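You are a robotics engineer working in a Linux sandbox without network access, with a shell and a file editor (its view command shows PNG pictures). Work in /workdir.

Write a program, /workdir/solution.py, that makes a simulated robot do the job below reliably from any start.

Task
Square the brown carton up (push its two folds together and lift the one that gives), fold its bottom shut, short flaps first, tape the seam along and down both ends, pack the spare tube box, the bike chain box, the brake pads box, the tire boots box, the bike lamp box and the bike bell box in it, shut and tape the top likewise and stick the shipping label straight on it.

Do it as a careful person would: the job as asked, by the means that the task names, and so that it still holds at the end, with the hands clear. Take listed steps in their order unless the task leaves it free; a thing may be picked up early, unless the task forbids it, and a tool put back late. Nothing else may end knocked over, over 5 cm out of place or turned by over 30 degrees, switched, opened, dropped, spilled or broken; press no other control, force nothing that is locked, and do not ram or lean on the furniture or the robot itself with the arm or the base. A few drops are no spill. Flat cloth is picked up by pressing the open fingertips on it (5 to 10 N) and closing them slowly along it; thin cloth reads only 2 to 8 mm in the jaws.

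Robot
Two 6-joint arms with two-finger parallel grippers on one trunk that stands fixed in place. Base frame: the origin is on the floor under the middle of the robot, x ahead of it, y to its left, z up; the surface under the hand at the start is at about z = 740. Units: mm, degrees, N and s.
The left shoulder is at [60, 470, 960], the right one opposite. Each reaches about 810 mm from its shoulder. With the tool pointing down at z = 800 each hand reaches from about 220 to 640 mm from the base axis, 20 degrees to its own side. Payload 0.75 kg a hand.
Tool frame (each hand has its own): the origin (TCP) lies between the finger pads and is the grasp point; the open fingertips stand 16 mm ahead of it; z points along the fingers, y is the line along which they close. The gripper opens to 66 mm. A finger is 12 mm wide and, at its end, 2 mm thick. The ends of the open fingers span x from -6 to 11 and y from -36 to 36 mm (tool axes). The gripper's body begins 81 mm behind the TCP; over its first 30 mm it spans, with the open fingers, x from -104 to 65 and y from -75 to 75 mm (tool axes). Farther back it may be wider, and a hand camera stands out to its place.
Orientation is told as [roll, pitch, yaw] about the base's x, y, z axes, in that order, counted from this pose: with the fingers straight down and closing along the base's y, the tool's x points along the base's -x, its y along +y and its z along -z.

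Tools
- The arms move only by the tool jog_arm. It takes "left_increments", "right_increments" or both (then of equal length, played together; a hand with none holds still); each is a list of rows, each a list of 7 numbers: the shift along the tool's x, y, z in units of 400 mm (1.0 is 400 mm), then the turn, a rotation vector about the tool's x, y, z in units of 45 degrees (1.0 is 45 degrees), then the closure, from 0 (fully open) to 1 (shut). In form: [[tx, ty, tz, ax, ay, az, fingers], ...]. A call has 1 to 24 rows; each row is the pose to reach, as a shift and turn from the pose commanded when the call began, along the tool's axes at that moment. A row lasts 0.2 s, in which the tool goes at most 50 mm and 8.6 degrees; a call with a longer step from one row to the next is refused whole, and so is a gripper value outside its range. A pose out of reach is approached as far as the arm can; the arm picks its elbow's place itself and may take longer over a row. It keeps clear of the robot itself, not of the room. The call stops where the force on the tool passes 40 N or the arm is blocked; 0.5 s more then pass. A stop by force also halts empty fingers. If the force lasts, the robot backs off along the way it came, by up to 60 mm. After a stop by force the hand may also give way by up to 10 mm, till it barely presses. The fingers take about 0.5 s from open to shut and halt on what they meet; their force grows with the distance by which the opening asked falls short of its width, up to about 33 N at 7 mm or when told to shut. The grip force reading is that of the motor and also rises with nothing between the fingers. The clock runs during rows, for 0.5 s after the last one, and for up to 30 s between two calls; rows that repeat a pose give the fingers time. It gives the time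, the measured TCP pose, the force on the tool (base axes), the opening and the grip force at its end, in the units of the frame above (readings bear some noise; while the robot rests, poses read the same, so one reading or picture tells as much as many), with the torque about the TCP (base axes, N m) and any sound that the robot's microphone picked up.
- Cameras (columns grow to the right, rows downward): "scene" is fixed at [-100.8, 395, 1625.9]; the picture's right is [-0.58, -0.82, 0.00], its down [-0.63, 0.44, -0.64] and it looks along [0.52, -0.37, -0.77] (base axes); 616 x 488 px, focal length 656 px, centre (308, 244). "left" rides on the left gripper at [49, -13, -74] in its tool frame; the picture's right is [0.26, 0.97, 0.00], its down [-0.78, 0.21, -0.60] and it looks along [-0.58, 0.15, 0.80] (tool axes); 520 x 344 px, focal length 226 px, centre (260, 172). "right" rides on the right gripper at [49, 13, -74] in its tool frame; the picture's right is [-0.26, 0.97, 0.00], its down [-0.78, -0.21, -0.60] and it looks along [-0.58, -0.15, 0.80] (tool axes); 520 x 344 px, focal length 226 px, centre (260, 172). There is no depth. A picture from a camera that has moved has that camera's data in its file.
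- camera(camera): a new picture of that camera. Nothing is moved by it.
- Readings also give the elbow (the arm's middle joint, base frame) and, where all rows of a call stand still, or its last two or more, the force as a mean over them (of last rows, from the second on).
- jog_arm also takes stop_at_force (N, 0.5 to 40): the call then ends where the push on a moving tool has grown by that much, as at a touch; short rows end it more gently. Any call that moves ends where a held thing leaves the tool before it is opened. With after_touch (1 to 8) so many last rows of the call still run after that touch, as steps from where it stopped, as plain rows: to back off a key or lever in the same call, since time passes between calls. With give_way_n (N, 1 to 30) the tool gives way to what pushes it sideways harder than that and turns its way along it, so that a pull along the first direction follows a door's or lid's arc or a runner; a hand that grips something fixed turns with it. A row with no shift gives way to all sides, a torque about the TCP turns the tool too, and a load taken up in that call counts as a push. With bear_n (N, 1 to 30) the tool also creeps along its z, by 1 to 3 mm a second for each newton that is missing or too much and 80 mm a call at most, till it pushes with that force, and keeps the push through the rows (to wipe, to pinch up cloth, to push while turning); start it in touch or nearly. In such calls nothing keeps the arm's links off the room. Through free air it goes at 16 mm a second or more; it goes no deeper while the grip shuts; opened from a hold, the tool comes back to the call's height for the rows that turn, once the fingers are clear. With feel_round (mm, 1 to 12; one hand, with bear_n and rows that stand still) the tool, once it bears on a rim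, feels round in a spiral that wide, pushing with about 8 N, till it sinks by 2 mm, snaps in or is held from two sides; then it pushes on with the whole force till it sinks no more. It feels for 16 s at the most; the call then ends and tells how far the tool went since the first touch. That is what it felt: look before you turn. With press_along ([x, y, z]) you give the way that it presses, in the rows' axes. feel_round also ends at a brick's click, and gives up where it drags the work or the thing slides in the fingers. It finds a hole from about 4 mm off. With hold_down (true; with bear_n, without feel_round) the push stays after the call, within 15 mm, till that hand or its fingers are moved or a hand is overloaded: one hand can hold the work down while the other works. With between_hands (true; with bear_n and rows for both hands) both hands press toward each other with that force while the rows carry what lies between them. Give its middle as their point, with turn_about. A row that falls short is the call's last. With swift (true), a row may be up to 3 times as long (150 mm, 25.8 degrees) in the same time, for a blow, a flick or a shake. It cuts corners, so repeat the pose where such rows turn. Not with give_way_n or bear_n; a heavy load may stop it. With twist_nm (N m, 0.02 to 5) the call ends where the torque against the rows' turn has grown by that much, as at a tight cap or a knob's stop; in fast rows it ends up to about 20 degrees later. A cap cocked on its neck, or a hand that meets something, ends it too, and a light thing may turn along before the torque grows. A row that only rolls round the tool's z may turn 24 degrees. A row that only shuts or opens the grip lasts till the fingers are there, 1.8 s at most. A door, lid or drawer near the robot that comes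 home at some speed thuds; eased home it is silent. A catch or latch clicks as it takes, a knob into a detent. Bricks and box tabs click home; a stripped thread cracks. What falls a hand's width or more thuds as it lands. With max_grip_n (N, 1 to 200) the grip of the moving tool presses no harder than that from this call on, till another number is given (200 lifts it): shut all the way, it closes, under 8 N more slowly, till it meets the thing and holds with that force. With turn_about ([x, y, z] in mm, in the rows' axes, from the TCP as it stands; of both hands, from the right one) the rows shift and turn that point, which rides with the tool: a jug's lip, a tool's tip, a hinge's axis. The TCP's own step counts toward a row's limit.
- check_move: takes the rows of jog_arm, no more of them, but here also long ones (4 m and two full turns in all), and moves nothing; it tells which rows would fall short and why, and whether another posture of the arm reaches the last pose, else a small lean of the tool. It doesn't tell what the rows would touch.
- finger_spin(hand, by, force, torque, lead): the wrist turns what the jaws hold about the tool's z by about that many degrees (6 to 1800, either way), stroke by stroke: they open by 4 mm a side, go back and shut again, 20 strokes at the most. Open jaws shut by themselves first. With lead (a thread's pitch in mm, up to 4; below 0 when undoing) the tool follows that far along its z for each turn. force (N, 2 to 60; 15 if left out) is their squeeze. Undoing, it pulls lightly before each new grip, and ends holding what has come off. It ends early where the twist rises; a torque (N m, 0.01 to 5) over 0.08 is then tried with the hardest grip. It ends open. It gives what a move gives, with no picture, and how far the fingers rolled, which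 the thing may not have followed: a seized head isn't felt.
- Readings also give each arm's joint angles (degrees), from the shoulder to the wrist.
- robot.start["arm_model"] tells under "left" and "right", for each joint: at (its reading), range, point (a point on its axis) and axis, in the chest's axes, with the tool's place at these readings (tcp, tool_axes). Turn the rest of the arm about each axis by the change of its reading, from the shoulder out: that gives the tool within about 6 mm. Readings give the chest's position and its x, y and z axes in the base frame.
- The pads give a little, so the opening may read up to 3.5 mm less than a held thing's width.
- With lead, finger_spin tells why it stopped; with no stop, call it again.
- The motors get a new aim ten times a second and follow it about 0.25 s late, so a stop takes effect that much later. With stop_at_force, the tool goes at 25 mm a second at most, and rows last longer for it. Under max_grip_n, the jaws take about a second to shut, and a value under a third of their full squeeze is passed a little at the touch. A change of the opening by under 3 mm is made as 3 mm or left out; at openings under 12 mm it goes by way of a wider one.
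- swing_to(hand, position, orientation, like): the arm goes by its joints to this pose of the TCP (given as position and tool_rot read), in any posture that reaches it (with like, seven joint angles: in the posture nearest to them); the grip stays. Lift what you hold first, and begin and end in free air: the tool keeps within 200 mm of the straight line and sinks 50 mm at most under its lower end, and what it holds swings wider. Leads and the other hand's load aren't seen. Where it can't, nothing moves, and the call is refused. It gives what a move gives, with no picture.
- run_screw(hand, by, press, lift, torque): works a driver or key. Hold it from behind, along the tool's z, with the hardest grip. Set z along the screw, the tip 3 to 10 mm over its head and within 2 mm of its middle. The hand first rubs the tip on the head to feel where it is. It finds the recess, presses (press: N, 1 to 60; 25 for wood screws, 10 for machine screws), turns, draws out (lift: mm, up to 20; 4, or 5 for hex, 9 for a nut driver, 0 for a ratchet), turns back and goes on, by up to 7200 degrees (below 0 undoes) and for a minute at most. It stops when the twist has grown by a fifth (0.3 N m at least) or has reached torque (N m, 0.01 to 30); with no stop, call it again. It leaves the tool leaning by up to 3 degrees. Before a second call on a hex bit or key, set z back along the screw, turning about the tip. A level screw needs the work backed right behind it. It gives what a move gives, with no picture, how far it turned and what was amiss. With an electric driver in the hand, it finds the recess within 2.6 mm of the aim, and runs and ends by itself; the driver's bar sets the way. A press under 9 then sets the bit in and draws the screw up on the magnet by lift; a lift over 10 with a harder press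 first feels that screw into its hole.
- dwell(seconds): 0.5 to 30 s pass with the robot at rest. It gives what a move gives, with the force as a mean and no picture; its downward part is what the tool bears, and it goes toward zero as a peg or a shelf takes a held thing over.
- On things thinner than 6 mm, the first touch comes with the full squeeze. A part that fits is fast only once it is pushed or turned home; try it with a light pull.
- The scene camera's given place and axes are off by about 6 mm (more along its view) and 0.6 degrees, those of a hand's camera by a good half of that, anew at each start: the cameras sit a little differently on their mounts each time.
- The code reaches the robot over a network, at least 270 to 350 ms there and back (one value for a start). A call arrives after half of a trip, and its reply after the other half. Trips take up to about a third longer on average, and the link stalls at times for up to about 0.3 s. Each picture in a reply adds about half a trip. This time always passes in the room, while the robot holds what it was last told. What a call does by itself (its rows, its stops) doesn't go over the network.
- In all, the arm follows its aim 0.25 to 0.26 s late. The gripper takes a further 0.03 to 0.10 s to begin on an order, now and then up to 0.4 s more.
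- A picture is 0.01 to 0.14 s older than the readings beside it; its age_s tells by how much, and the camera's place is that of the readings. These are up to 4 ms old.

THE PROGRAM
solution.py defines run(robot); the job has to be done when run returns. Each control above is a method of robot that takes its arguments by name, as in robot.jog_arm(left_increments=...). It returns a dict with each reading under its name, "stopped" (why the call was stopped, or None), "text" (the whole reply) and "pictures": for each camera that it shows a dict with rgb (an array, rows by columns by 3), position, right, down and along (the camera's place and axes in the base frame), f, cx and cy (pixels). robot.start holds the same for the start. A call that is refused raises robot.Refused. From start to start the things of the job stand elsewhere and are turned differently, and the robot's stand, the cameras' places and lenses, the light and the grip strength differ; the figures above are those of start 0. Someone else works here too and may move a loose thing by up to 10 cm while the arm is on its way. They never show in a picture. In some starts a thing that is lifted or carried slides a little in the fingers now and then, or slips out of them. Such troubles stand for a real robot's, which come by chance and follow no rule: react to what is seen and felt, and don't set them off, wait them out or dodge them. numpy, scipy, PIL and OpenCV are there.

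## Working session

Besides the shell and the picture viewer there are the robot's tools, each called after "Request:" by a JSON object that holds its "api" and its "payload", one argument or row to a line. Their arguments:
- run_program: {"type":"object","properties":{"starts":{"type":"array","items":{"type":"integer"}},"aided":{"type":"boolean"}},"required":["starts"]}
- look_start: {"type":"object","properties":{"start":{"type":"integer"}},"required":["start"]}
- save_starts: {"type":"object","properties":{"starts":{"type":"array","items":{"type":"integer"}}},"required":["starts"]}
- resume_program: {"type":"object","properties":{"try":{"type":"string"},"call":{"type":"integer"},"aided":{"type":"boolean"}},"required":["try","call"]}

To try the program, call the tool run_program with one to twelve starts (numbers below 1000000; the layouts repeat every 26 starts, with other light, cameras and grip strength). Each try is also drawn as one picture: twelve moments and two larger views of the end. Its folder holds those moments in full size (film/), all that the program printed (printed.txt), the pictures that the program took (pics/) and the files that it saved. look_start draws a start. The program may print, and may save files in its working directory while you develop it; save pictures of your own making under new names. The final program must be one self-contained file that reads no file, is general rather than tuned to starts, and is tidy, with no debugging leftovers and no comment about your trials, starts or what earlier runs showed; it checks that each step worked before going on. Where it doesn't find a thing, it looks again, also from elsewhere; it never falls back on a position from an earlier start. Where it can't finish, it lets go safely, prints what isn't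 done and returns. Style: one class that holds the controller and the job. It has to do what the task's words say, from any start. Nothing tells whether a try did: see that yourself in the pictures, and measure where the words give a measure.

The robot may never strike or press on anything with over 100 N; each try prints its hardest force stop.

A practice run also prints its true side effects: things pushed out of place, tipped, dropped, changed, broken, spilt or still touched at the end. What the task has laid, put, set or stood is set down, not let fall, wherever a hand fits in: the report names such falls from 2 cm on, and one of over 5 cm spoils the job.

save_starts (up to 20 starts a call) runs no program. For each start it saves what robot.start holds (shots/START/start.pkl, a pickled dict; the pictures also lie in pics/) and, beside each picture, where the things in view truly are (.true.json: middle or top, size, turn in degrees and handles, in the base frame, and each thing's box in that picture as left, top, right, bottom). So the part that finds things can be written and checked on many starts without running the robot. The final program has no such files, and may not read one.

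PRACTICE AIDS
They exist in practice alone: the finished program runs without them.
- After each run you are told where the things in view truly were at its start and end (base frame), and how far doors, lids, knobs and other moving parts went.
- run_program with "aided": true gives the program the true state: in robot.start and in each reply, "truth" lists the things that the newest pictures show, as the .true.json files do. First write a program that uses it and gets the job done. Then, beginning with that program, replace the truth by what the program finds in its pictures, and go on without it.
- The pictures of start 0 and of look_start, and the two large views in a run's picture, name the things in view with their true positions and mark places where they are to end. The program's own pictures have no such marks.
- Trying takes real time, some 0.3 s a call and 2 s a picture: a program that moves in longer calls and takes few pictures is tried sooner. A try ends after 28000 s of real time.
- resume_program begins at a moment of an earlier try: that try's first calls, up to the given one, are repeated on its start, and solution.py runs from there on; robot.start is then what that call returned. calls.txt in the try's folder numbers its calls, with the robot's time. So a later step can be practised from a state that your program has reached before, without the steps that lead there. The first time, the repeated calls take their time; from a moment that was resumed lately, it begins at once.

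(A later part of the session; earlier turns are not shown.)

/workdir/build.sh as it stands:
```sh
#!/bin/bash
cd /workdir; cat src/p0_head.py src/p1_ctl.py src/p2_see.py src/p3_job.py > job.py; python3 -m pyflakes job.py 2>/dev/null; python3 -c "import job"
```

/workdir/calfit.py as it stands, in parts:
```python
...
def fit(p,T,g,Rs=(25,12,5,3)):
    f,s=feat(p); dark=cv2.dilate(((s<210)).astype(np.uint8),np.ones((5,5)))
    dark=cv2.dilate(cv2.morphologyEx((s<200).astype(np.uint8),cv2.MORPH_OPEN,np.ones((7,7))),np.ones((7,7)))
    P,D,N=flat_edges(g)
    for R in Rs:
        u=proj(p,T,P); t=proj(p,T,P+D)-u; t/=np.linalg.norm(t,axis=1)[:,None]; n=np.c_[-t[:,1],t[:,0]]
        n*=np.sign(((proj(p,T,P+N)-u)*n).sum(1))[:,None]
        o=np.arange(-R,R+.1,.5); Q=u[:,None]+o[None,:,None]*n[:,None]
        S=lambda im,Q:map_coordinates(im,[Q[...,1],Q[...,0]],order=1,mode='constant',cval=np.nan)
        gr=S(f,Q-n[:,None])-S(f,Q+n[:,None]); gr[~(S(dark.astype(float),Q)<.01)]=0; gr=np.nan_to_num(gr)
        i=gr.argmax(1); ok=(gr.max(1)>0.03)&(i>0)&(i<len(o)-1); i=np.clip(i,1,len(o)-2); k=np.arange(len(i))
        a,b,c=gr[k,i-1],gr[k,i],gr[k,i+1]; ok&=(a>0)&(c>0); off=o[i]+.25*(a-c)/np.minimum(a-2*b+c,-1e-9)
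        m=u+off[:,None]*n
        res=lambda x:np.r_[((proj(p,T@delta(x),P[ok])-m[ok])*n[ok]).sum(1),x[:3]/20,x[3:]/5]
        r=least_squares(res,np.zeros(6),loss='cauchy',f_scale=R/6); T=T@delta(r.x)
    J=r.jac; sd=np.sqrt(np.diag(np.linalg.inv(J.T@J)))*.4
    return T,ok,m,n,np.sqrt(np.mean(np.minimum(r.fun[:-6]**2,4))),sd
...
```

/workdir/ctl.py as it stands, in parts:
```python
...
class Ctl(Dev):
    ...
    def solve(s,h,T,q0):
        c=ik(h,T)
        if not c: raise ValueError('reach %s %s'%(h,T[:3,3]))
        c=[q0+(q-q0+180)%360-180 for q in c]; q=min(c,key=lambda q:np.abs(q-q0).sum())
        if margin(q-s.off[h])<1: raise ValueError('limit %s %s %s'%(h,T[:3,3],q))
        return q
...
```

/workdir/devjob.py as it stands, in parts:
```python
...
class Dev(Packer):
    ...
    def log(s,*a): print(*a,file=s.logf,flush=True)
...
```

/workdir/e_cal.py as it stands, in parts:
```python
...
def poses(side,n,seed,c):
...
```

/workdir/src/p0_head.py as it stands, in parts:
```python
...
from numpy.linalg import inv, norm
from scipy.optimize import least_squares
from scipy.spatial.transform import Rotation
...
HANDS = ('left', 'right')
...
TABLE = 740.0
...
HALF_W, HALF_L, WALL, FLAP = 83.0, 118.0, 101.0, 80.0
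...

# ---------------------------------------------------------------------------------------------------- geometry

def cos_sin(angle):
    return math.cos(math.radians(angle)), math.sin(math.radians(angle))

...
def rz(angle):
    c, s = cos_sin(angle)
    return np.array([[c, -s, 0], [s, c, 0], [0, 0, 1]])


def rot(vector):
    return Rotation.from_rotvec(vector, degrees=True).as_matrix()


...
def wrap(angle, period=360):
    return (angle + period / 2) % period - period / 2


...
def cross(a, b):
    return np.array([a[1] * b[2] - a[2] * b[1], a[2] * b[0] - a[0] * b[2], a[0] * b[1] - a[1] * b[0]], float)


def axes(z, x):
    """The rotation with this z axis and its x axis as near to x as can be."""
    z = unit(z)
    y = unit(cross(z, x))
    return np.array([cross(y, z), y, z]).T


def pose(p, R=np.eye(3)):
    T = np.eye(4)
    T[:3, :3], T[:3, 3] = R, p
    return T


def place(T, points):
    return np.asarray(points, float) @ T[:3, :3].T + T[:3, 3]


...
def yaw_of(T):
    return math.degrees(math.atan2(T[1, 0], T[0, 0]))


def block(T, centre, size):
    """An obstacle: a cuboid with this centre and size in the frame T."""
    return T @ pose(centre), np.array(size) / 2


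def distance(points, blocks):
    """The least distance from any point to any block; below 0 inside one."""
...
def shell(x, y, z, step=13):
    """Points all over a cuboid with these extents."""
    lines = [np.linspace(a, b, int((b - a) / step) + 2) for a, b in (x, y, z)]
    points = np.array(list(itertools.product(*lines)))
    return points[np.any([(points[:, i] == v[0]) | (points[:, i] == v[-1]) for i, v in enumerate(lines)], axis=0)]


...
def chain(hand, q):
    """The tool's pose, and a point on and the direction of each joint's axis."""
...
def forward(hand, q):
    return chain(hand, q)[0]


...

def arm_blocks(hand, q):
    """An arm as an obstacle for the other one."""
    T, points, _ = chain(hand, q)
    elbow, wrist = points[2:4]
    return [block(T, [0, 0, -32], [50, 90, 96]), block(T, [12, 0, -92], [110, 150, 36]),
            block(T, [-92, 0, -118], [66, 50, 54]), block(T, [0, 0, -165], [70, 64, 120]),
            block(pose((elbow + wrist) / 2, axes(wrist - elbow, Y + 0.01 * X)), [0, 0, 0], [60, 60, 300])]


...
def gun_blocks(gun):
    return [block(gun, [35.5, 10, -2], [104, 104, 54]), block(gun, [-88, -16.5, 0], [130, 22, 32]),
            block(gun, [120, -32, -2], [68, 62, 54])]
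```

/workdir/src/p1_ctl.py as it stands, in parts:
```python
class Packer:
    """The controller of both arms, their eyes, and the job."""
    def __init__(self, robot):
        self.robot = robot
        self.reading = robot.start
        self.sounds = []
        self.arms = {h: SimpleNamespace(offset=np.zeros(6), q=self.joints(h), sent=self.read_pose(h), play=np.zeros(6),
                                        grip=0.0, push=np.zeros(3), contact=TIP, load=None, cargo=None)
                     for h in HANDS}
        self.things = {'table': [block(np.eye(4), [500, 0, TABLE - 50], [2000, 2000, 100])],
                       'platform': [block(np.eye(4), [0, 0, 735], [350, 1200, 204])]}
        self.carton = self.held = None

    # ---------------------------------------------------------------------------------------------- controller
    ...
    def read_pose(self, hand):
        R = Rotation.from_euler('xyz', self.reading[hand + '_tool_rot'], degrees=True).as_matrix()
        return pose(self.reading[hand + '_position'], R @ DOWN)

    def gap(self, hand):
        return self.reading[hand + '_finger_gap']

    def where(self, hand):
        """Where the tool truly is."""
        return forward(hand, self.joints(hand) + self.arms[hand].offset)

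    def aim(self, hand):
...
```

View /workdir/v/a.png

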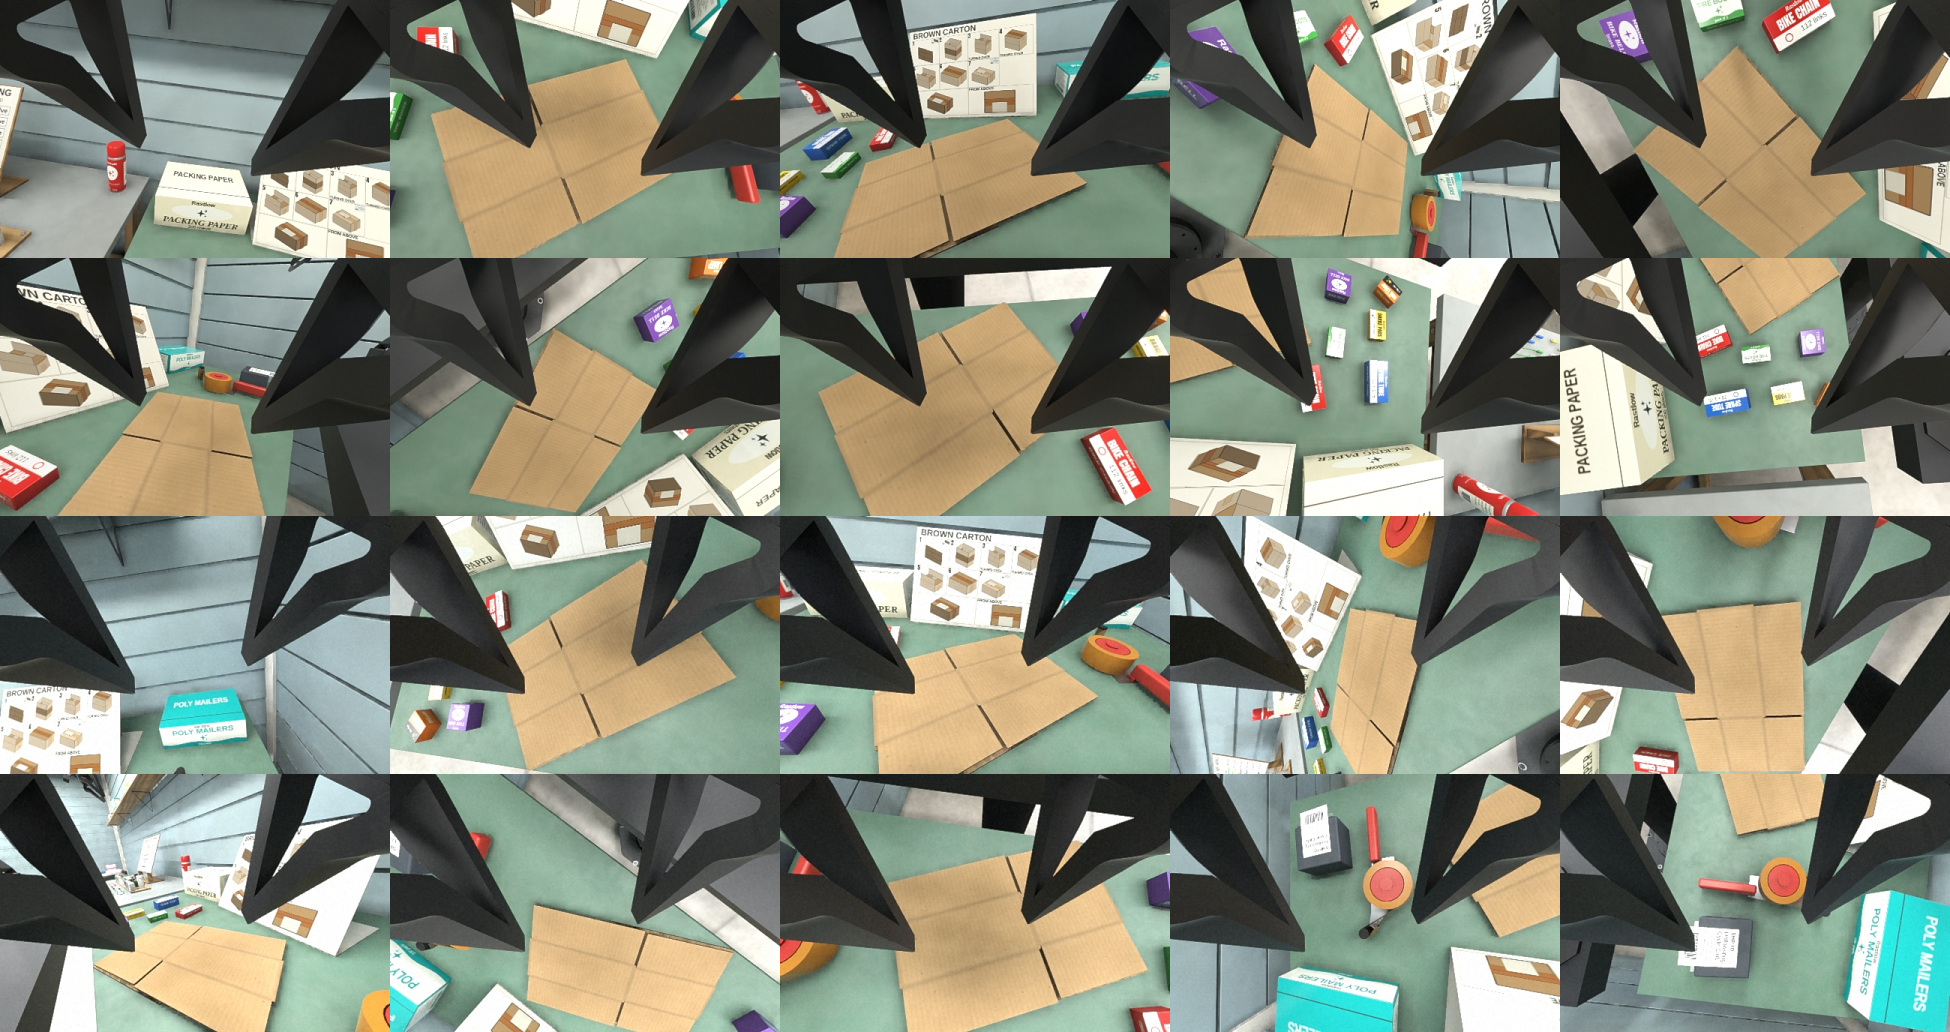

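```bash
cd /workdir && python3 - <<'P'
import glob,pickle,cv2,numpy as np
np.set_printoptions(precision=2,suppress=True,linewidth=200)
def uv(rgb):
    a=np.log(cv2.GaussianBlur(rgb.astype('f4'),(0,0),1)+4); return np.dstack([a[...,0]-a[...,1],a[...,2]-a[...,1]])
def mode(c,m,r):
    for k in range(4):
        s=c[np.linalg.norm(c-m,axis=-1)<r]
        if len(s)<1500: return [np.nan]*2
        m=np.median(s,0)
    return m
for st in (3,5,7,8,9,12,20,21):
    out=[]
    for cam in ('scene','left','right'):
        T=[];C=[]
        for f in sorted(glob.glob(f'runs/071_start{st}/shot_*{cam}.pkl')):
            S=pickle.load(open(f,'rb')); rgb=S['pic']['rgb']; c=uv(rgb)[rgb.max(2)>70]
            T.append(mode(c,[-.25,-.17],.13));C.append(mode(c,[.25,-.37],.15))
        out+= [cam[0],np.nanmedian(T,0),np.nanstd(T,0).max().round(2),np.nanmedian(C,0)-np.nanmedian(T,0)]
    print(st,*out)
S=pickle.load(open('runs/071_start21/start.pkl','rb'))
for t in S['truth']:
    if 'carton' in t['name']: print(t['name'],t.get('centre'),t.get('size'),t.get('pivot'))
ims=[]
for st in (3,5,7,8,9,12,20,21):
    S=pickle.load(open(sorted(glob.glob(f'runs/071_start{st}/shot_*left.pkl'))[-2],'rb')); ims.append(cv2.resize(S['pic']['rgb'][::-1,::-1,::-1][0:300,130:370],None,fx=1.6,fy=1.6,interpolation=cv2.INTER_CUBIC))
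cv2.imwrite('v/a.png',np.vstack([np.hstack(ims[:4]),np.hstack(ims[4:])]))
P
```

```text
3 s [-0.19 -0.15] 0.0 [ 0.38 -0.19] l [-0.17 -0.16] 0.01 [ 0.38 -0.18] r [-0.16 -0.16] 0.01 [ 0.37 -0.18]
5 s [-0.21 -0.11] 0.0 [ 0.38 -0.18] l [-0.21 -0.13] 0.01 [ 0.39 -0.18] r [-0.21 -0.13] 0.01 [ 0.38 -0.18]
7 s [-0.22 -0.15] 0.0 [ 0.39 -0.18] l [-0.23 -0.17] 0.01 [ 0.4  -0.18] r [-0.21 -0.18] 0.01 [ 0.38 -0.18]
8 s [-0.19 -0.15] 0.0 [ 0.38 -0.18] l [-0.19 -0.16] 0.01 [ 0.38 -0.18] r [-0.2  -0.12] 0.01 [ 0.37 -0.18]
9 s [-0.18 -0.13] 0.0 [ 0.37 -0.18] l [-0.17 -0.16] 0.01 [ 0.37 -0.19] r [-0.19 -0.14] 0.01 [ 0.37 -0.18]
12 s [-0.22 -0.14] 0.0 [ 0.39 -0.18] l [-0.2  -0.14] 0.01 [ 0.39 -0.18] r [-0.15 -0.15] 0.01 [ 0.38 -0.18]
20 s [-0.2  -0.13] 0.0 [ 0.38 -0.18] l [-0.26 -0.1 ] 0.01 [ 0.38 -0.18] r [-0.15 -0.14] 0.01 [ 0.37 -0.18]
21 s [-0.18 -0.15] 0.0 [ 0.38 -0.18] l [-0.17 -0.15] 0.01 [ 0.38 -0.19] r [-0.19 -0.16] 0.01 [ 0.38 -0.19]
brown carton [405.0, 35.0, 742.0] [230.0, 101.0, 4.0] None
brown carton inside None [218.0, 148.0] None
brown carton back bottom flap [314.0, -125.0, 751.0] None [354.0, -125.0, 751.0]
brown carton back wall [405.0, -125.0, 751.0] None [405.0, -240.0, 749.0]
brown carton front bottom flap [314.0, 35.0, 742.0] None [354.0, 35.0, 742.0]
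brown carton left bottom flap [318.0, 70.0, 748.0] None [358.0, 70.0, 748.0]
brown carton back top flap [496.0, -125.0, 751.0] None [456.0, -125.0, 751.0]
brown carton left wall [405.0, 70.0, 748.0] None [405.0, -10.0, 749.0]
brown carton front top flap [496.0, 35.0, 742.0] None [456.0, 35.0, 742.0]
```

View /workdir/v/a.png

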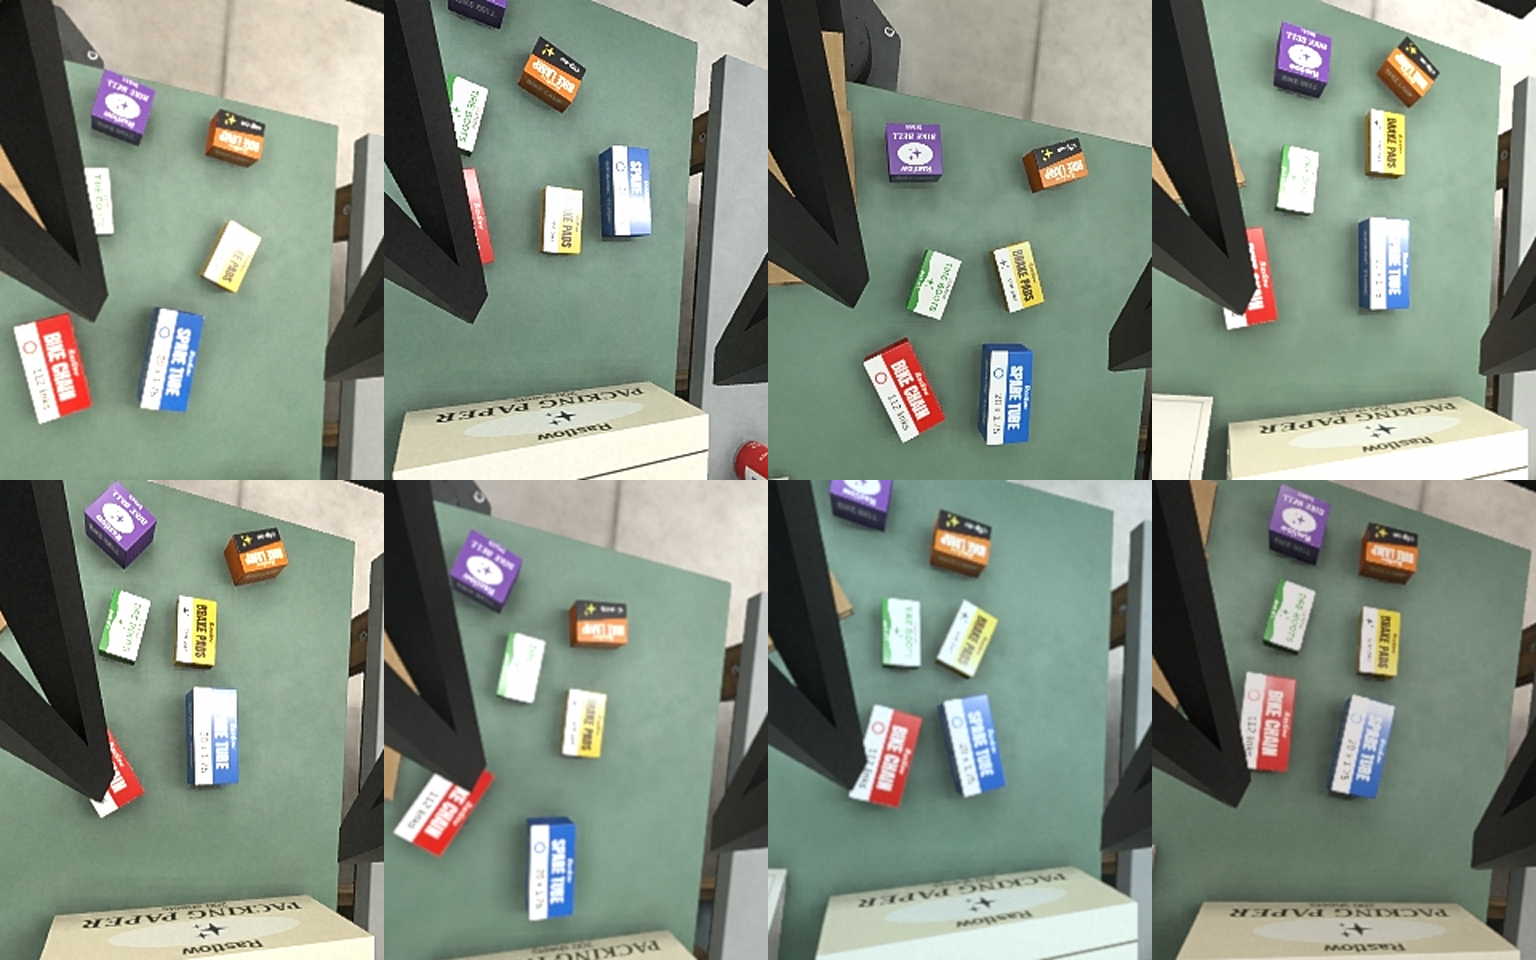

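```bash
cd /workdir && cat > src/p0b_pic.py <<'P'
# ----------------------------------------------------------------------------------------------------- pictures

def corners(blocks):
    """Blocks as convex parts, each given by its corners."""
    return [place(T, half * list(itertools.product((-1, 1), repeat=3))) for T, half in blocks]


def flat_parts():
    """The flat carton about the middle of its lowest wall, with the bottom flaps toward -x."""
    parts = []
    for (a, b), (low, high), reach in (((115, -115), (1.9, 1.9), 131), ((115, -45), (4.9, 10.5), 127.5),
                                       ((-45, -275), (10.5, 10.5), 131), ((-115, -275), (1.9, 7.5), 127.5)):
        for x, inset in ((WALL / 2, -0.5), (reach, 2)):
            parts.append(np.array([[side * x, y, z + face] for side in (1, -1) for face in (1.5, -1.5)
                                   for y, z in ((a - inset, low), (b + inset, high))]))
    return parts


def gun_parts():
    """The gun's roll and its handle."""
    roll = [[35.5, 10, z] + 54.5 * rz(angle)[:, 0] for angle in range(0, 360, 15) for z in (-25, 25)]
    return [np.array(roll), *corners(gun_blocks(np.eye(4))[1:2])]


def project(shot, eye, points):
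    """The points' pixels; far outside the picture for those behind the camera."""
    local = (points - eye[:3, 3]) @ eye[:3, :3]
    return local[..., :2] / np.maximum(local[..., 2:], 0.01) * shot.f + shot.centre


def pick(picture, pixels, outside=0):
    columns, rows = np.moveaxis(np.rint(np.clip(pixels, -1, picture.shape[::-1])).astype(int), -1, 0)
    return np.pad(picture, (0, 1), constant_values=outside)[rows, columns]


def painted(shot, paints):
    return np.any([(np.abs(wrap(shot.hue - hue)) < spread) & (least < shot.chroma) & (shot.chroma < most)
                   for hue, spread, least, most in map(PAINTS.get, paints)], axis=0)


def covered(shot, eye, parts, margin=2):
    """The pixels on which these convex parts lie."""
    mask = np.zeros(shot.rgb.shape[:2], np.uint8)
    for part in parts:
        if ((part - eye[:3, 3]) @ eye[:3, 2]).min() < 10:
            part = np.linspace(part[:, None], part, 12).reshape(-1, 3)
            part = part[(part - eye[:3, 3]) @ eye[:3, 2] > 10]
        if len(part):
            cv2.fillConvexPoly(mask, cv2.convexHull(project(shot, eye, part).astype(np.int32)), 1)
    return cv2.dilate(mask, np.ones((2 * margin + 1,) * 2)) > 0


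def outline(shot, eye, parts):
    """The visible points of the parts' outline, as weights on all their corners, and its normals in the picture."""
    rays = np.vstack(parts) - eye[:3, 3]
    view = rays @ axes(rays.mean(0), eye[:3, 0] + 0.01)
    view = np.float32(view[:, :2] / view[:, 2:])
    cones, weights, normals, first, single = [], [], [], 0, np.eye(len(rays))
    for part in parts:
        hull = first + cv2.convexHull(view[first:first + len(part)], returnPoints=False)[:, 0]
        planes = np.cross(rays[np.roll(hull, -1)], rays[hull])
        cones.append(planes / norm(planes, axis=1, keepdims=True))
        for a, b, plane in zip(hull, np.roll(hull, -1), cones[-1]):
            n = min(round(norm(view[a] - view[b]) * shot.f / 4), 20)
            weights += [single[a] + (single[b] - single[a]) * (k + 0.5) / n for k in range(n)]
            normals += [plane] * n
        first += len(part)
    weights, normals = np.reshape(weights, (-1, len(rays))), np.reshape(normals, (-1, 3))
    points = weights @ rays
    visible = ~pick(shot.hidden, project(shot, eye, points + eye[:3, 3]), True)
    for pixels, cone in itertools.product((0.3, 3), cones):
        beyond = points + normals * norm(points, axis=1, keepdims=True) * pixels / shot.f
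        visible &= (beyond @ cone.T).max(1) > 0
    normals = normals[visible] @ eye[:3, :2]
    return weights[visible], normals / norm(normals, axis=1, keepdims=True)


def edges(shot, inside, pixels, normals, reach):
    """How far along each normal the region `inside` ends, to a fraction of a pixel; nan if not within reach."""
    steps = np.arange(-reach - 5, reach + 5.1, 0.5)
    lines = np.float32(pixels[:, None] + normals[:, None] * steps[:, None])
    member = np.where(pick(shot.hidden, lines, True), np.nan, pick(inside, lines))
    drop = correlate1d(member, np.r_[[1] * 6, [0] * 5, [-1] * 6] / 6, mode='constant', cval=np.nan)
    drop = np.nan_to_num(drop) * (np.abs(steps) <= reach)
    drop = np.minimum(drop, correlate1d(drop, np.ones(7) / 7) + 0.2)
    rough = steps[(drop - 0.15 * np.abs(steps) / max(reach, 8)).argmax(1)]
    colours = cv2.remap(shot.rgb, lines, None, cv2.INTER_CUBIC)
    change = norm(correlate1d(colours, [-1, -1, 0, 1, 1], axis=1), axis=2) * np.exp(-(steps - rough[:, None]) ** 2 / 18)
    peak = change * (np.abs(steps - steps[change.argmax(1), None]) < 1.6)
    peak = np.maximum(peak - 0.5 * peak.max(1, keepdims=True), 1e-9)
    return np.where(drop.max(1) > 0.7, peak @ steps / peak.sum(1), np.nan)


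def fit(shots, regions, scene, spread, reaches):
    """Lays a model's outline on the regions' edges. scene(x) gives its parts and the cameras' poses.

    Gives x, which is drawn toward 0 by its spread, and for each point of the outline whether an edge lies on it.
    """
    x = np.zeros(len(spread))
    for reach in reaches:
        parts, eyes = scene(x)
        marks, missed = [], 0
        for i, (shot, inside, eye) in enumerate(zip(shots, regions, eyes)):
            weights, normals = outline(shot, eye, parts)
            if len(weights):
                pixels = project(shot, eye, weights @ np.vstack(parts))
                off = edges(shot, inside, pixels, normals, reach)
                found = ~np.isnan(off)
                marks.append((i, weights[found], normals[found], ((pixels * normals).sum(1) + off)[found]))
                missed += (~found).sum()

        def errors(x):
            parts, eyes = scene(x)
            points = np.vstack(parts)
            return np.concatenate([[]] + [(project(shots[i], eyes[i], weights @ points) * normals).sum(1) - at
                                          for i, weights, normals, at in marks])

        start = errors(x)
        slopes = np.array([errors(x + step) - start for step in 0.01 * np.eye(len(x))]).T / 0.01
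        prior, step = np.diag(1 / np.square(spread)), np.zeros(len(x))
        for scale in np.geomspace(reach, reach / 6, 8):
            weighted = slopes.T / (1 + ((start + slopes @ step) / scale) ** 2)
            step = -np.linalg.solve(weighted @ slopes + prior, weighted @ start + prior @ x)
        x = x + step
    return x, np.r_[np.abs(errors(x)) < 1.3, np.zeros(missed)]


def search(shots, eyes, charts, parts, height, near=None):
    """The level pose at this height where the parts lie on the charts' highest values and their surroundings don't."""
    chance = np.random.default_rng(0)
    inner = np.vstack([chance.dirichlet([1.6 / len(part)] * len(part), 90 // len(parts)) @ part for part in parts])
    low, high = np.vstack(parts).min(0), np.vstack(parts).max(0)
    ring = shell((low[0] - 8, high[0] + 8), (low[1] - 8, high[1] + 8), (-99, 99), (high - low).max() / 8)[:, :2]
    ring = np.unique(ring[((ring < low[:2] - 7) | (ring > high[:2] + 7)).any(1)], axis=0)
    points = np.vstack([inner, np.insert(ring, 2, high[2], axis=1)])
    weights = np.r_[np.full(len(inner), 1 / len(inner)), np.full(len(ring), -0.5 / len(ring))]
    seeds = []
    for shot, eye, chart in zip(shots, eyes, charts):
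        rays = np.insert((np.argwhere(chart > 0)[:, ::-1] - shot.centre) / shot.f, 2, 1, axis=1) @ eye[:3, :3].T
        rays = rays[rays[:, 2] < -0.2]
        seeds.append(eye[:2, 3] + rays[:, :2] / rays[:, 2:] * (height + (low[2] + high[2]) / 2 - eye[2, 3]))
    seeds = np.vstack(seeds)
    seeds = seeds[(np.abs(seeds - [520, 0]) < [350, 640]).all(1)]
    if near is not None:
        seeds = seeds[norm(seeds - near[:2, 3], axis=1) < 130 + norm(high - low) / 2]
    if len(seeds) < 20:
        return None
    yaws = chance.uniform(-180, 180, 2500)
    spots = chance.choice(seeds, len(yaws)) @ [1, 1j]
    spots -= chance.choice(inner[:, :2], len(yaws)) @ [1, 1j] * np.exp(1j * np.radians(yaws))
    tries = np.c_[spots.real, spots.imag, yaws]
    for scatter in (0.1, 0.06, 0.03, 0.015, 0.01):
        flat = (tries[:, :2] @ [1, 1j])[:, None] + np.outer(np.exp(1j * np.radians(tries[:, 2])), points[:, :2] @ [1, 1j])
        cloud = np.stack(np.broadcast_arrays(flat.real, flat.imag, height + points[:, 2]), axis=-1)
        score = sum(pick(chart, project(shot, eye, cloud)) @ weights for shot, eye, chart in zip(shots, eyes, charts))
        best = tries[np.argsort(-score)[:30]]
        noise = chance.normal(0, scatter, (600, 3)) * [norm(high - low), norm(high - low), 150]
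        tries = np.vstack([best, np.repeat(best, 20, axis=0) + noise])
    return pose([*best[0, :2], height], rz(best[0, 2]))


P
python3 - <<'P'
s=open('src/p0_head.py').read()
s=s.replace("from scipy.optimize import","from scipy.ndimage import correlate1d\nfrom scipy.optimize import")
s=s.replace('''

# ---------------------------------------------------------------------------------------------------- geometry
''','''
# Colours in the plane of log(red / green) and log(blue / green): direction and its spread, least and most distance.
PAINTS = {'table': (-142, 24, 0.13, 0.37), 'card': (-60, 16, 0.25, 0.62), 'orange': (-58, 17, 0.6, 9),
          'red': (0, 24, 0.3, 9), 'yellow': (-87, 11, 0.4, 9), 'green': (-135, 22, 0.42, 9), 'blue': (148, 20, 0.3, 9),
          'purple': (60, 22, 0.3, 9), 'white': (0, 181, 0, 0.12)}
TABLE_TINT = np.array([-0.19, -0.15])

# The postures from which each arm looks over the table; they differ in every joint, to tell the joints' errors apart.
SURVEY = np.array([[43, 46, 41, 26, 99, 33], [78, 52, 34, -22, 97, 67], [21, -6, 147, -90, -49, 146],
                   [20, 24, 90, -125, -73, -123], [35, -11, 131, 32, 34, -55], [83, -7, 134, -78, 44, -93],
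                   [52, 43, 47, -15, 76, -147], [34, 23, 64, -36, 74, -157], [29, 4, 88, -35, 94, -80.0]])


# ---------------------------------------------------------------------------------------------------- geometry
''')
open('src/p0_head.py','w').write(s)
s=open('src/p1_ctl.py').read()
s=s.replace("""        self.carton = self.held = None
""","""        self.mounts, self.casts = {camera: np.zeros(6) for camera in (*HANDS, 'scene')}, {}
        self.carton = self.held = None
""")
s=s.replace("""        return forward(hand, self.joints(hand) + self.arms[hand].offset)
""","""        q = self.joints(hand)
        return forward(hand, q + self.arms[hand].offset) @ inv(forward(hand, q)) @ self.read_pose(hand)
""")
open('src/p1_ctl.py','w').write(s)
P
sed -i 's#src/p0_head.py src/p1#src/p0_head.py src/p0b_pic.py src/p1#' build.sh
cat > src/p2_see.py <<'P'

    # -------------------------------------------------------------------------------------------------- seeing

    def shoot(self, camera):
        """A new picture with its colours balanced on the table's green, and with what the arms hide in it."""
        picture = self.call('camera', camera=camera)['pictures'][camera]
        shot = SimpleNamespace(camera=camera, rgb=np.float32(picture['rgb']), f=picture['f'],
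                               centre=np.array([picture['cx'], picture['cy']]) - 0.5,
                               told=pose(picture['position'], axes(picture['along'], picture['right'])),
                               joints={hand: self.joints(hand) for hand in HANDS})
        logs = np.log(cv2.GaussianBlur(shot.rgb, (0, 0), 0.8) + 4)
        tints = logs[..., ::2] - logs[..., 1:2]
        if camera not in self.casts:
            table = TABLE_TINT
            for spread in (0.15, 0.12, 0.1, 0.1):
                table = np.median(np.vstack([table, tints[norm(tints - table, axis=2) < spread]]), axis=0)
            self.casts[camera] = table - TABLE_TINT
        tints = (tints - self.casts[camera]) @ [1, 1j]
        shot.hue, shot.chroma = np.angle(tints, deg=True), np.abs(tints)
        shot.chroma[logs.max(2) < np.where(shot.chroma < 0.13, 5.05, 3.6)] = -1
        shot.hidden = np.zeros(shot.hue.shape, bool)
        for hand in HANDS:
            if hand == camera:
                fingers = [place(self.read_pose(hand), finger) for finger in finger_parts(self.gap(hand))]
                shot.hidden |= covered(shot, shot.told, fingers, 2)
            else:
                arm = corners(arm_blocks(hand, shot.joints[hand] + self.arms[hand].offset))
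                shot.hidden |= covered(shot, self.eye(shot), arm, 5)
        dark = np.uint8((logs.max(2) < 4.4) & (np.abs(tints) < 0.3) & ~painted(shot, ['table']))
        shot.hidden |= cv2.dilate(dark & cv2.dilate(np.uint8(shot.hidden), np.ones((41, 41))), np.ones((3, 3))) > 0
        return shot

    def eye(self, shot):
        """Where the camera truly was."""
        mount = self.mounts[shot.camera]
        eye = shot.told @ pose(mount[:3], rot(mount[3:]))
        if shot.camera not in HANDS:
            return eye
        hand, q = shot.camera, shot.joints[shot.camera]
        return forward(hand, q + self.arms[hand].offset) @ inv(forward(hand, q)) @ eye

    def calibrate(self, shots, flat):
        """Finds the errors of the joints and of the cameras' mounts from the flat carton's outline in all shots."""
        parts = flat_parts()

        def scene(x):
            self.arms['left'].offset, self.arms['right'].offset, *mounts = np.split(x[3:], 5)
            self.mounts = dict(zip(self.mounts, mounts))
            frame = flat @ pose([x[0], x[1], 0], rz(x[2]))
            return [place(frame, part) for part in parts], [self.eye(shot) for shot in shots]

        spread = [50, 50, 20] + [1, 0.4, 0.4, 2.5, 1.5, 3.5] * 2 + [2, 2, 2, 0.3, 0.3, 0.3] * 2 + [4, 4, 8, 0.5, 0.5, 0.5]
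        x, hits = fit(shots, [~painted(shot, ['table']) for shot in shots], scene, spread, (30, 24, 16, 10, 6, 4, 3))
        for hand, arm in self.arms.items():
            arm.q = arm.q + arm.offset
        return flat @ pose([x[0], x[1], 0], rz(x[2])), hits

P
python3 - <<'P'
s=open('/workdir/src/p0_head.py').read()
s=s.replace('''def arm_blocks(hand, q):
    """An arm as an obstacle for the other one."""
    T, points, _ = chain(hand, q)
    elbow, wrist = points[2:4]
''','''def finger_parts(gap):
    return [np.array([[x, side * (gap / 2 + y), z] for xs, ys, z in (((-1, 9), (0, 2), 16), ((-30, 32), (6, 34), -60))
                      for x in xs for y in ys]) for side in (1, -1)]


def arm_blocks(hand, q):
    """An arm as an obstacle for the other one."""
    T, points, _ = chain(hand, q)
    shoulder, elbow, wrist = points[1:4]
''')
s=s.replace('''axes(wrist - elbow, Y + 0.01 * X)), [0, 0, 0], [60, 60, 300])]''','''axes(wrist - elbow, Y + 0.01 * X)), [0, 0, 0], [60, 60, 300]),
            block(pose((shoulder + elbow) / 2, axes(elbow - shoulder, Y + 0.01 * X)), [0, 0, 0], [90, 90, 340])]''')
open('/workdir/src/p0_head.py','w').write(s)
P
./build.sh
cat > rep.py <<'P'
# offline replay of pickled shots
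import glob,time,sys
from devjob import *
class Rep(Packer):
    def __init__(s,st=21):
        class R: Refused=KeyError; start=pickle.load(open('/workdir/shots/%d/start.pkl'%(st%26),'rb'))
        Packer.__init__(s,R); s.truth={}
    def call(s,name,**k): return {'pictures':{k['camera']:s.pic}}
    def load(s,f):
        S=pickle.load(open(f,'rb')); s.pic=S['pic']; s.reading=S['r']
        for t in S['truth'] or []: s.truth[t['name']]=t
        sh=s.shoot(S['cam']); sh.tag=S['tag']; sh.file=f; sh.truth={t['name']:t for t in S['truth'] or []}; return sh
COL={'table':(0,90,0),'card':(60,110,160),'orange':(0,140,255),'red':(0,0,255),'yellow':(0,255,255),'green':(0,255,0),'blue':(255,0,0),'purple':(255,0,160),'white':(255,255,255)}
def classes(sh):
    im=np.full(sh.rgb.shape,70,'u1')
    for p in COL: im[painted(sh,[p])]=COL[p]
    im[sh.hidden]=im[sh.hidden]//2+np.uint8([60,0,60]); return im
def drawn(s,sh,parts,k=2):
    im=sh.rgb[:,:,::-1].astype('u1'); im[sh.hidden]=im[sh.hidden]//2+np.uint8([50,0,50]); im=cv2.resize(im,None,fx=k,fy=k,interpolation=cv2.INTER_CUBIC); eye=s.eye(sh)
    for P in parts:
        w,n=outline(sh,eye,P)
        for u in project(sh,eye,w@np.vstack(P)): cv2.circle(im,tuple(np.int32(((u+.5)*k-.5)*16)),16,(255,255,0),-1,cv2.LINE_AA,4)
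    return im
def mont(ims,cols,w=480,out='/workdir/v/a.png'):
    ims=[cv2.resize(i,(w,int(w*i.shape[0]/i.shape[1])),interpolation=cv2.INTER_AREA) for i in ims]; H=max(i.shape[0] for i in ims)
    ims=[cv2.copyMakeBorder(i,0,H-i.shape[0],0,0,0) for i in ims]
    while len(ims)%cols: ims.append(np.zeros_like(ims[0]))
    cv2.imwrite(out,np.vstack([np.hstack(ims[i:i+cols]) for i in range(0,len(ims),cols)]))
P
cat > t6.py <<'P'
from rep import *
for st in map(int,sys.argv[1:]):
    s=Rep(st); t=time.time(); shots=[s.load(f) for f in sorted(glob.glob(f'runs/071_start{st}/shot_*.pkl'))]; shots=[h for h in shots if h.tag!='park' or h.camera=='scene']; t1=time.time()
    charts=[np.where(h.hidden,0,painted(h,['card'])*1.-painted(h,['table'])) for h in shots]
    F0=search(shots,[s.eye(h) for h in shots],charts,flat_parts(),TABLE); t2=time.time()
    if F0[0,0]<0: F0=F0@pose([0,-160,0],rz(180))
    F,hits=s.calibrate(shots,F0); T=s.truth['brown carton']
    print(st,'t %.1f %.1f %.1f'%(t1-t,t2-t1,time.time()-t2),F0[:2,3]-T['centre'][:2],round(yaw_of(F0)-90-T['yaw'],1),'->',F[:2,3]-T['centre'][:2],round(yaw_of(F)-90-T['yaw'],1),'hits %.2f %d'%(hits.mean(),len(hits)),s.arms['left'].offset,s.arms['right'].offset)
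    print('     ',*s.mounts.values())
    pickle.dump(dict(off={h:s.arms[h].offset for h in HANDS},mounts=s.mounts,flat=F,casts=s.casts),open(f'runs/071_start{st}/cal.pkl','wb'))
mont([classes(h) for h in shots[:12:4]]+[drawn(s,h,[[place(F,p) for p in flat_parts()]]) for h in shots[:12:4]+shots[10:19:3]],3,620)
P
python3 t6.py 3 5 7 8 9 12 20 21
```

```text
3 t 0.5 0.4 0.8 [ 1.1 -2.4] -2.0 -> [-22.8  10.7] 1.5 hits 0.23 1671 [-0.7  4.2  3.2  4.4  1.  -0.3] [ 1.7  0.1  0.4 -0.5  0.9  3.7]
      [ 4.4  3.7  5.7 -0.7  0.8  0.5] [ 0.3 -3.2 -0.4  0.2 -0.2 -0.1] [-3.9  0.2 -4.9 -0.  -1.5 -0.7]
5 t 0.5 0.4 0.8 [-2.5 39.9] 0.4 -> [-12.3   5.1] 0.2 hits 0.18 1650 [-0.9 -0.4 -1.2  2.5 -0.8  1.1] [ 3.1  0.2  0.3 -5.  -1.3  0.4]
      [ 1.3 -2.6  2.   0.1  0.2  0.1] [ 1.  -0.6  1.3 -0.3  0.1  0. ] [ 3.5  1.8  0.8  0.7  0.8 -0.4]
7 t 0.5 0.4 0.8 [-38.6 -27.1] 0.1 -> [-31.9  20.5] 1.1 hits 0.08 1651 [ 0.5  1.1  0.6 -1.2  4.7 10.7] [ 2.8  0.4  0.6  1.3 -1.  -1.2]
      [ 2.5 -2.1  0.2  0.   0.5  0.2] [-4.9  2.  -2.6  0.  -0.7 -0.4] [0. 0. 0. 0. 0. 0.]
8 t 0.5 0.4 0.8 [-13.9   3.8] 0.4 -> [-10.9   8.8] 1.3 hits 0.23 1755 [ 0.2  1.7  0.6  0.8 -0.3 10.4] [ 1.  -0.1 -0.4  1.3  0.2 -4.1]
      [-6.3 -7.9  3.8  1.  -0.8 -0.5] [ 1.7  0.6 -0.2 -0.1 -0.3 -0.3] [ 2.   0.9 -0.8  0.1 -0.2 -1. ]
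9 t 0.5 0.4 0.8 [-3.2 15.6] -2.6 -> [-2.  -1.2] 0.1 hits 0.30 1671 [-0.6  0.4 -0.5  2.5  1.1 -0.3] [ 1.6  0.5 -0.1 -3.8 -0.5 -1.8]
      [ 1.1  0.9  0.  -0.1  0.1  0. ] [-1.5 -0.9  3.4  0.1 -0.  -0. ] [ 1.6 -0.9 11.5 -0.5  0.8 -0.1]
12 t 0.5 0.4 0.8 [ 3.  -7.2] 0.8 -> [-6.5  7.7] 1.1 hits 0.53 1738 [-2.3  2.2  0.9  1.  -1.5 10. ] [ 1.3  0.1  0.2 -1.  -1.5 -1.4]
      [-1.7 -2.6  4.5  0.2 -0.  -0.1] [ 1.6 -1.6  1.8 -0.   0.  -0. ] [ -0.6   3.5 -19.   -0.6  -0.1  -1. ]
20 t 0.5 0.4 0.8 [2.3 4.5] -0.8 -> [-20.   11.8] 1.9 hits 0.27 1640 [ 0.6  4.   2.  -0.5 -1.6  2. ] [ 2.2 -0.2  0.1 -0.2  0.5  2.5]
      [-0.4 -2.3  8.7  0.5  0.1  0. ] [-0.  -0.5  0.2  0.6  0.1  0.1] [  4.3   7.  -12.6  -0.3   0.2  -1.4]
21 t 0.5 0.4 0.8 [1.8 4.4] 0.9 -> [-1.4  0.2] 0.1 hits 0.65 1825 [-1.1 -0.  -0.1  2.7  1.4  3.5] [-1.5  0.   0.4  4.  -0.6 -3.9]
      [-2.1  3.8 -0.9  0.5 -0.  -0. ] [-1.3  1.7  4.5  0.3 -0.1 -0.1] [-4.6  0.  -1.1 -0.2  0.5 -0.4]
```

```bash
cd /workdir && python3 t6.py 8 >/dev/null
```

```text
(no output)
```

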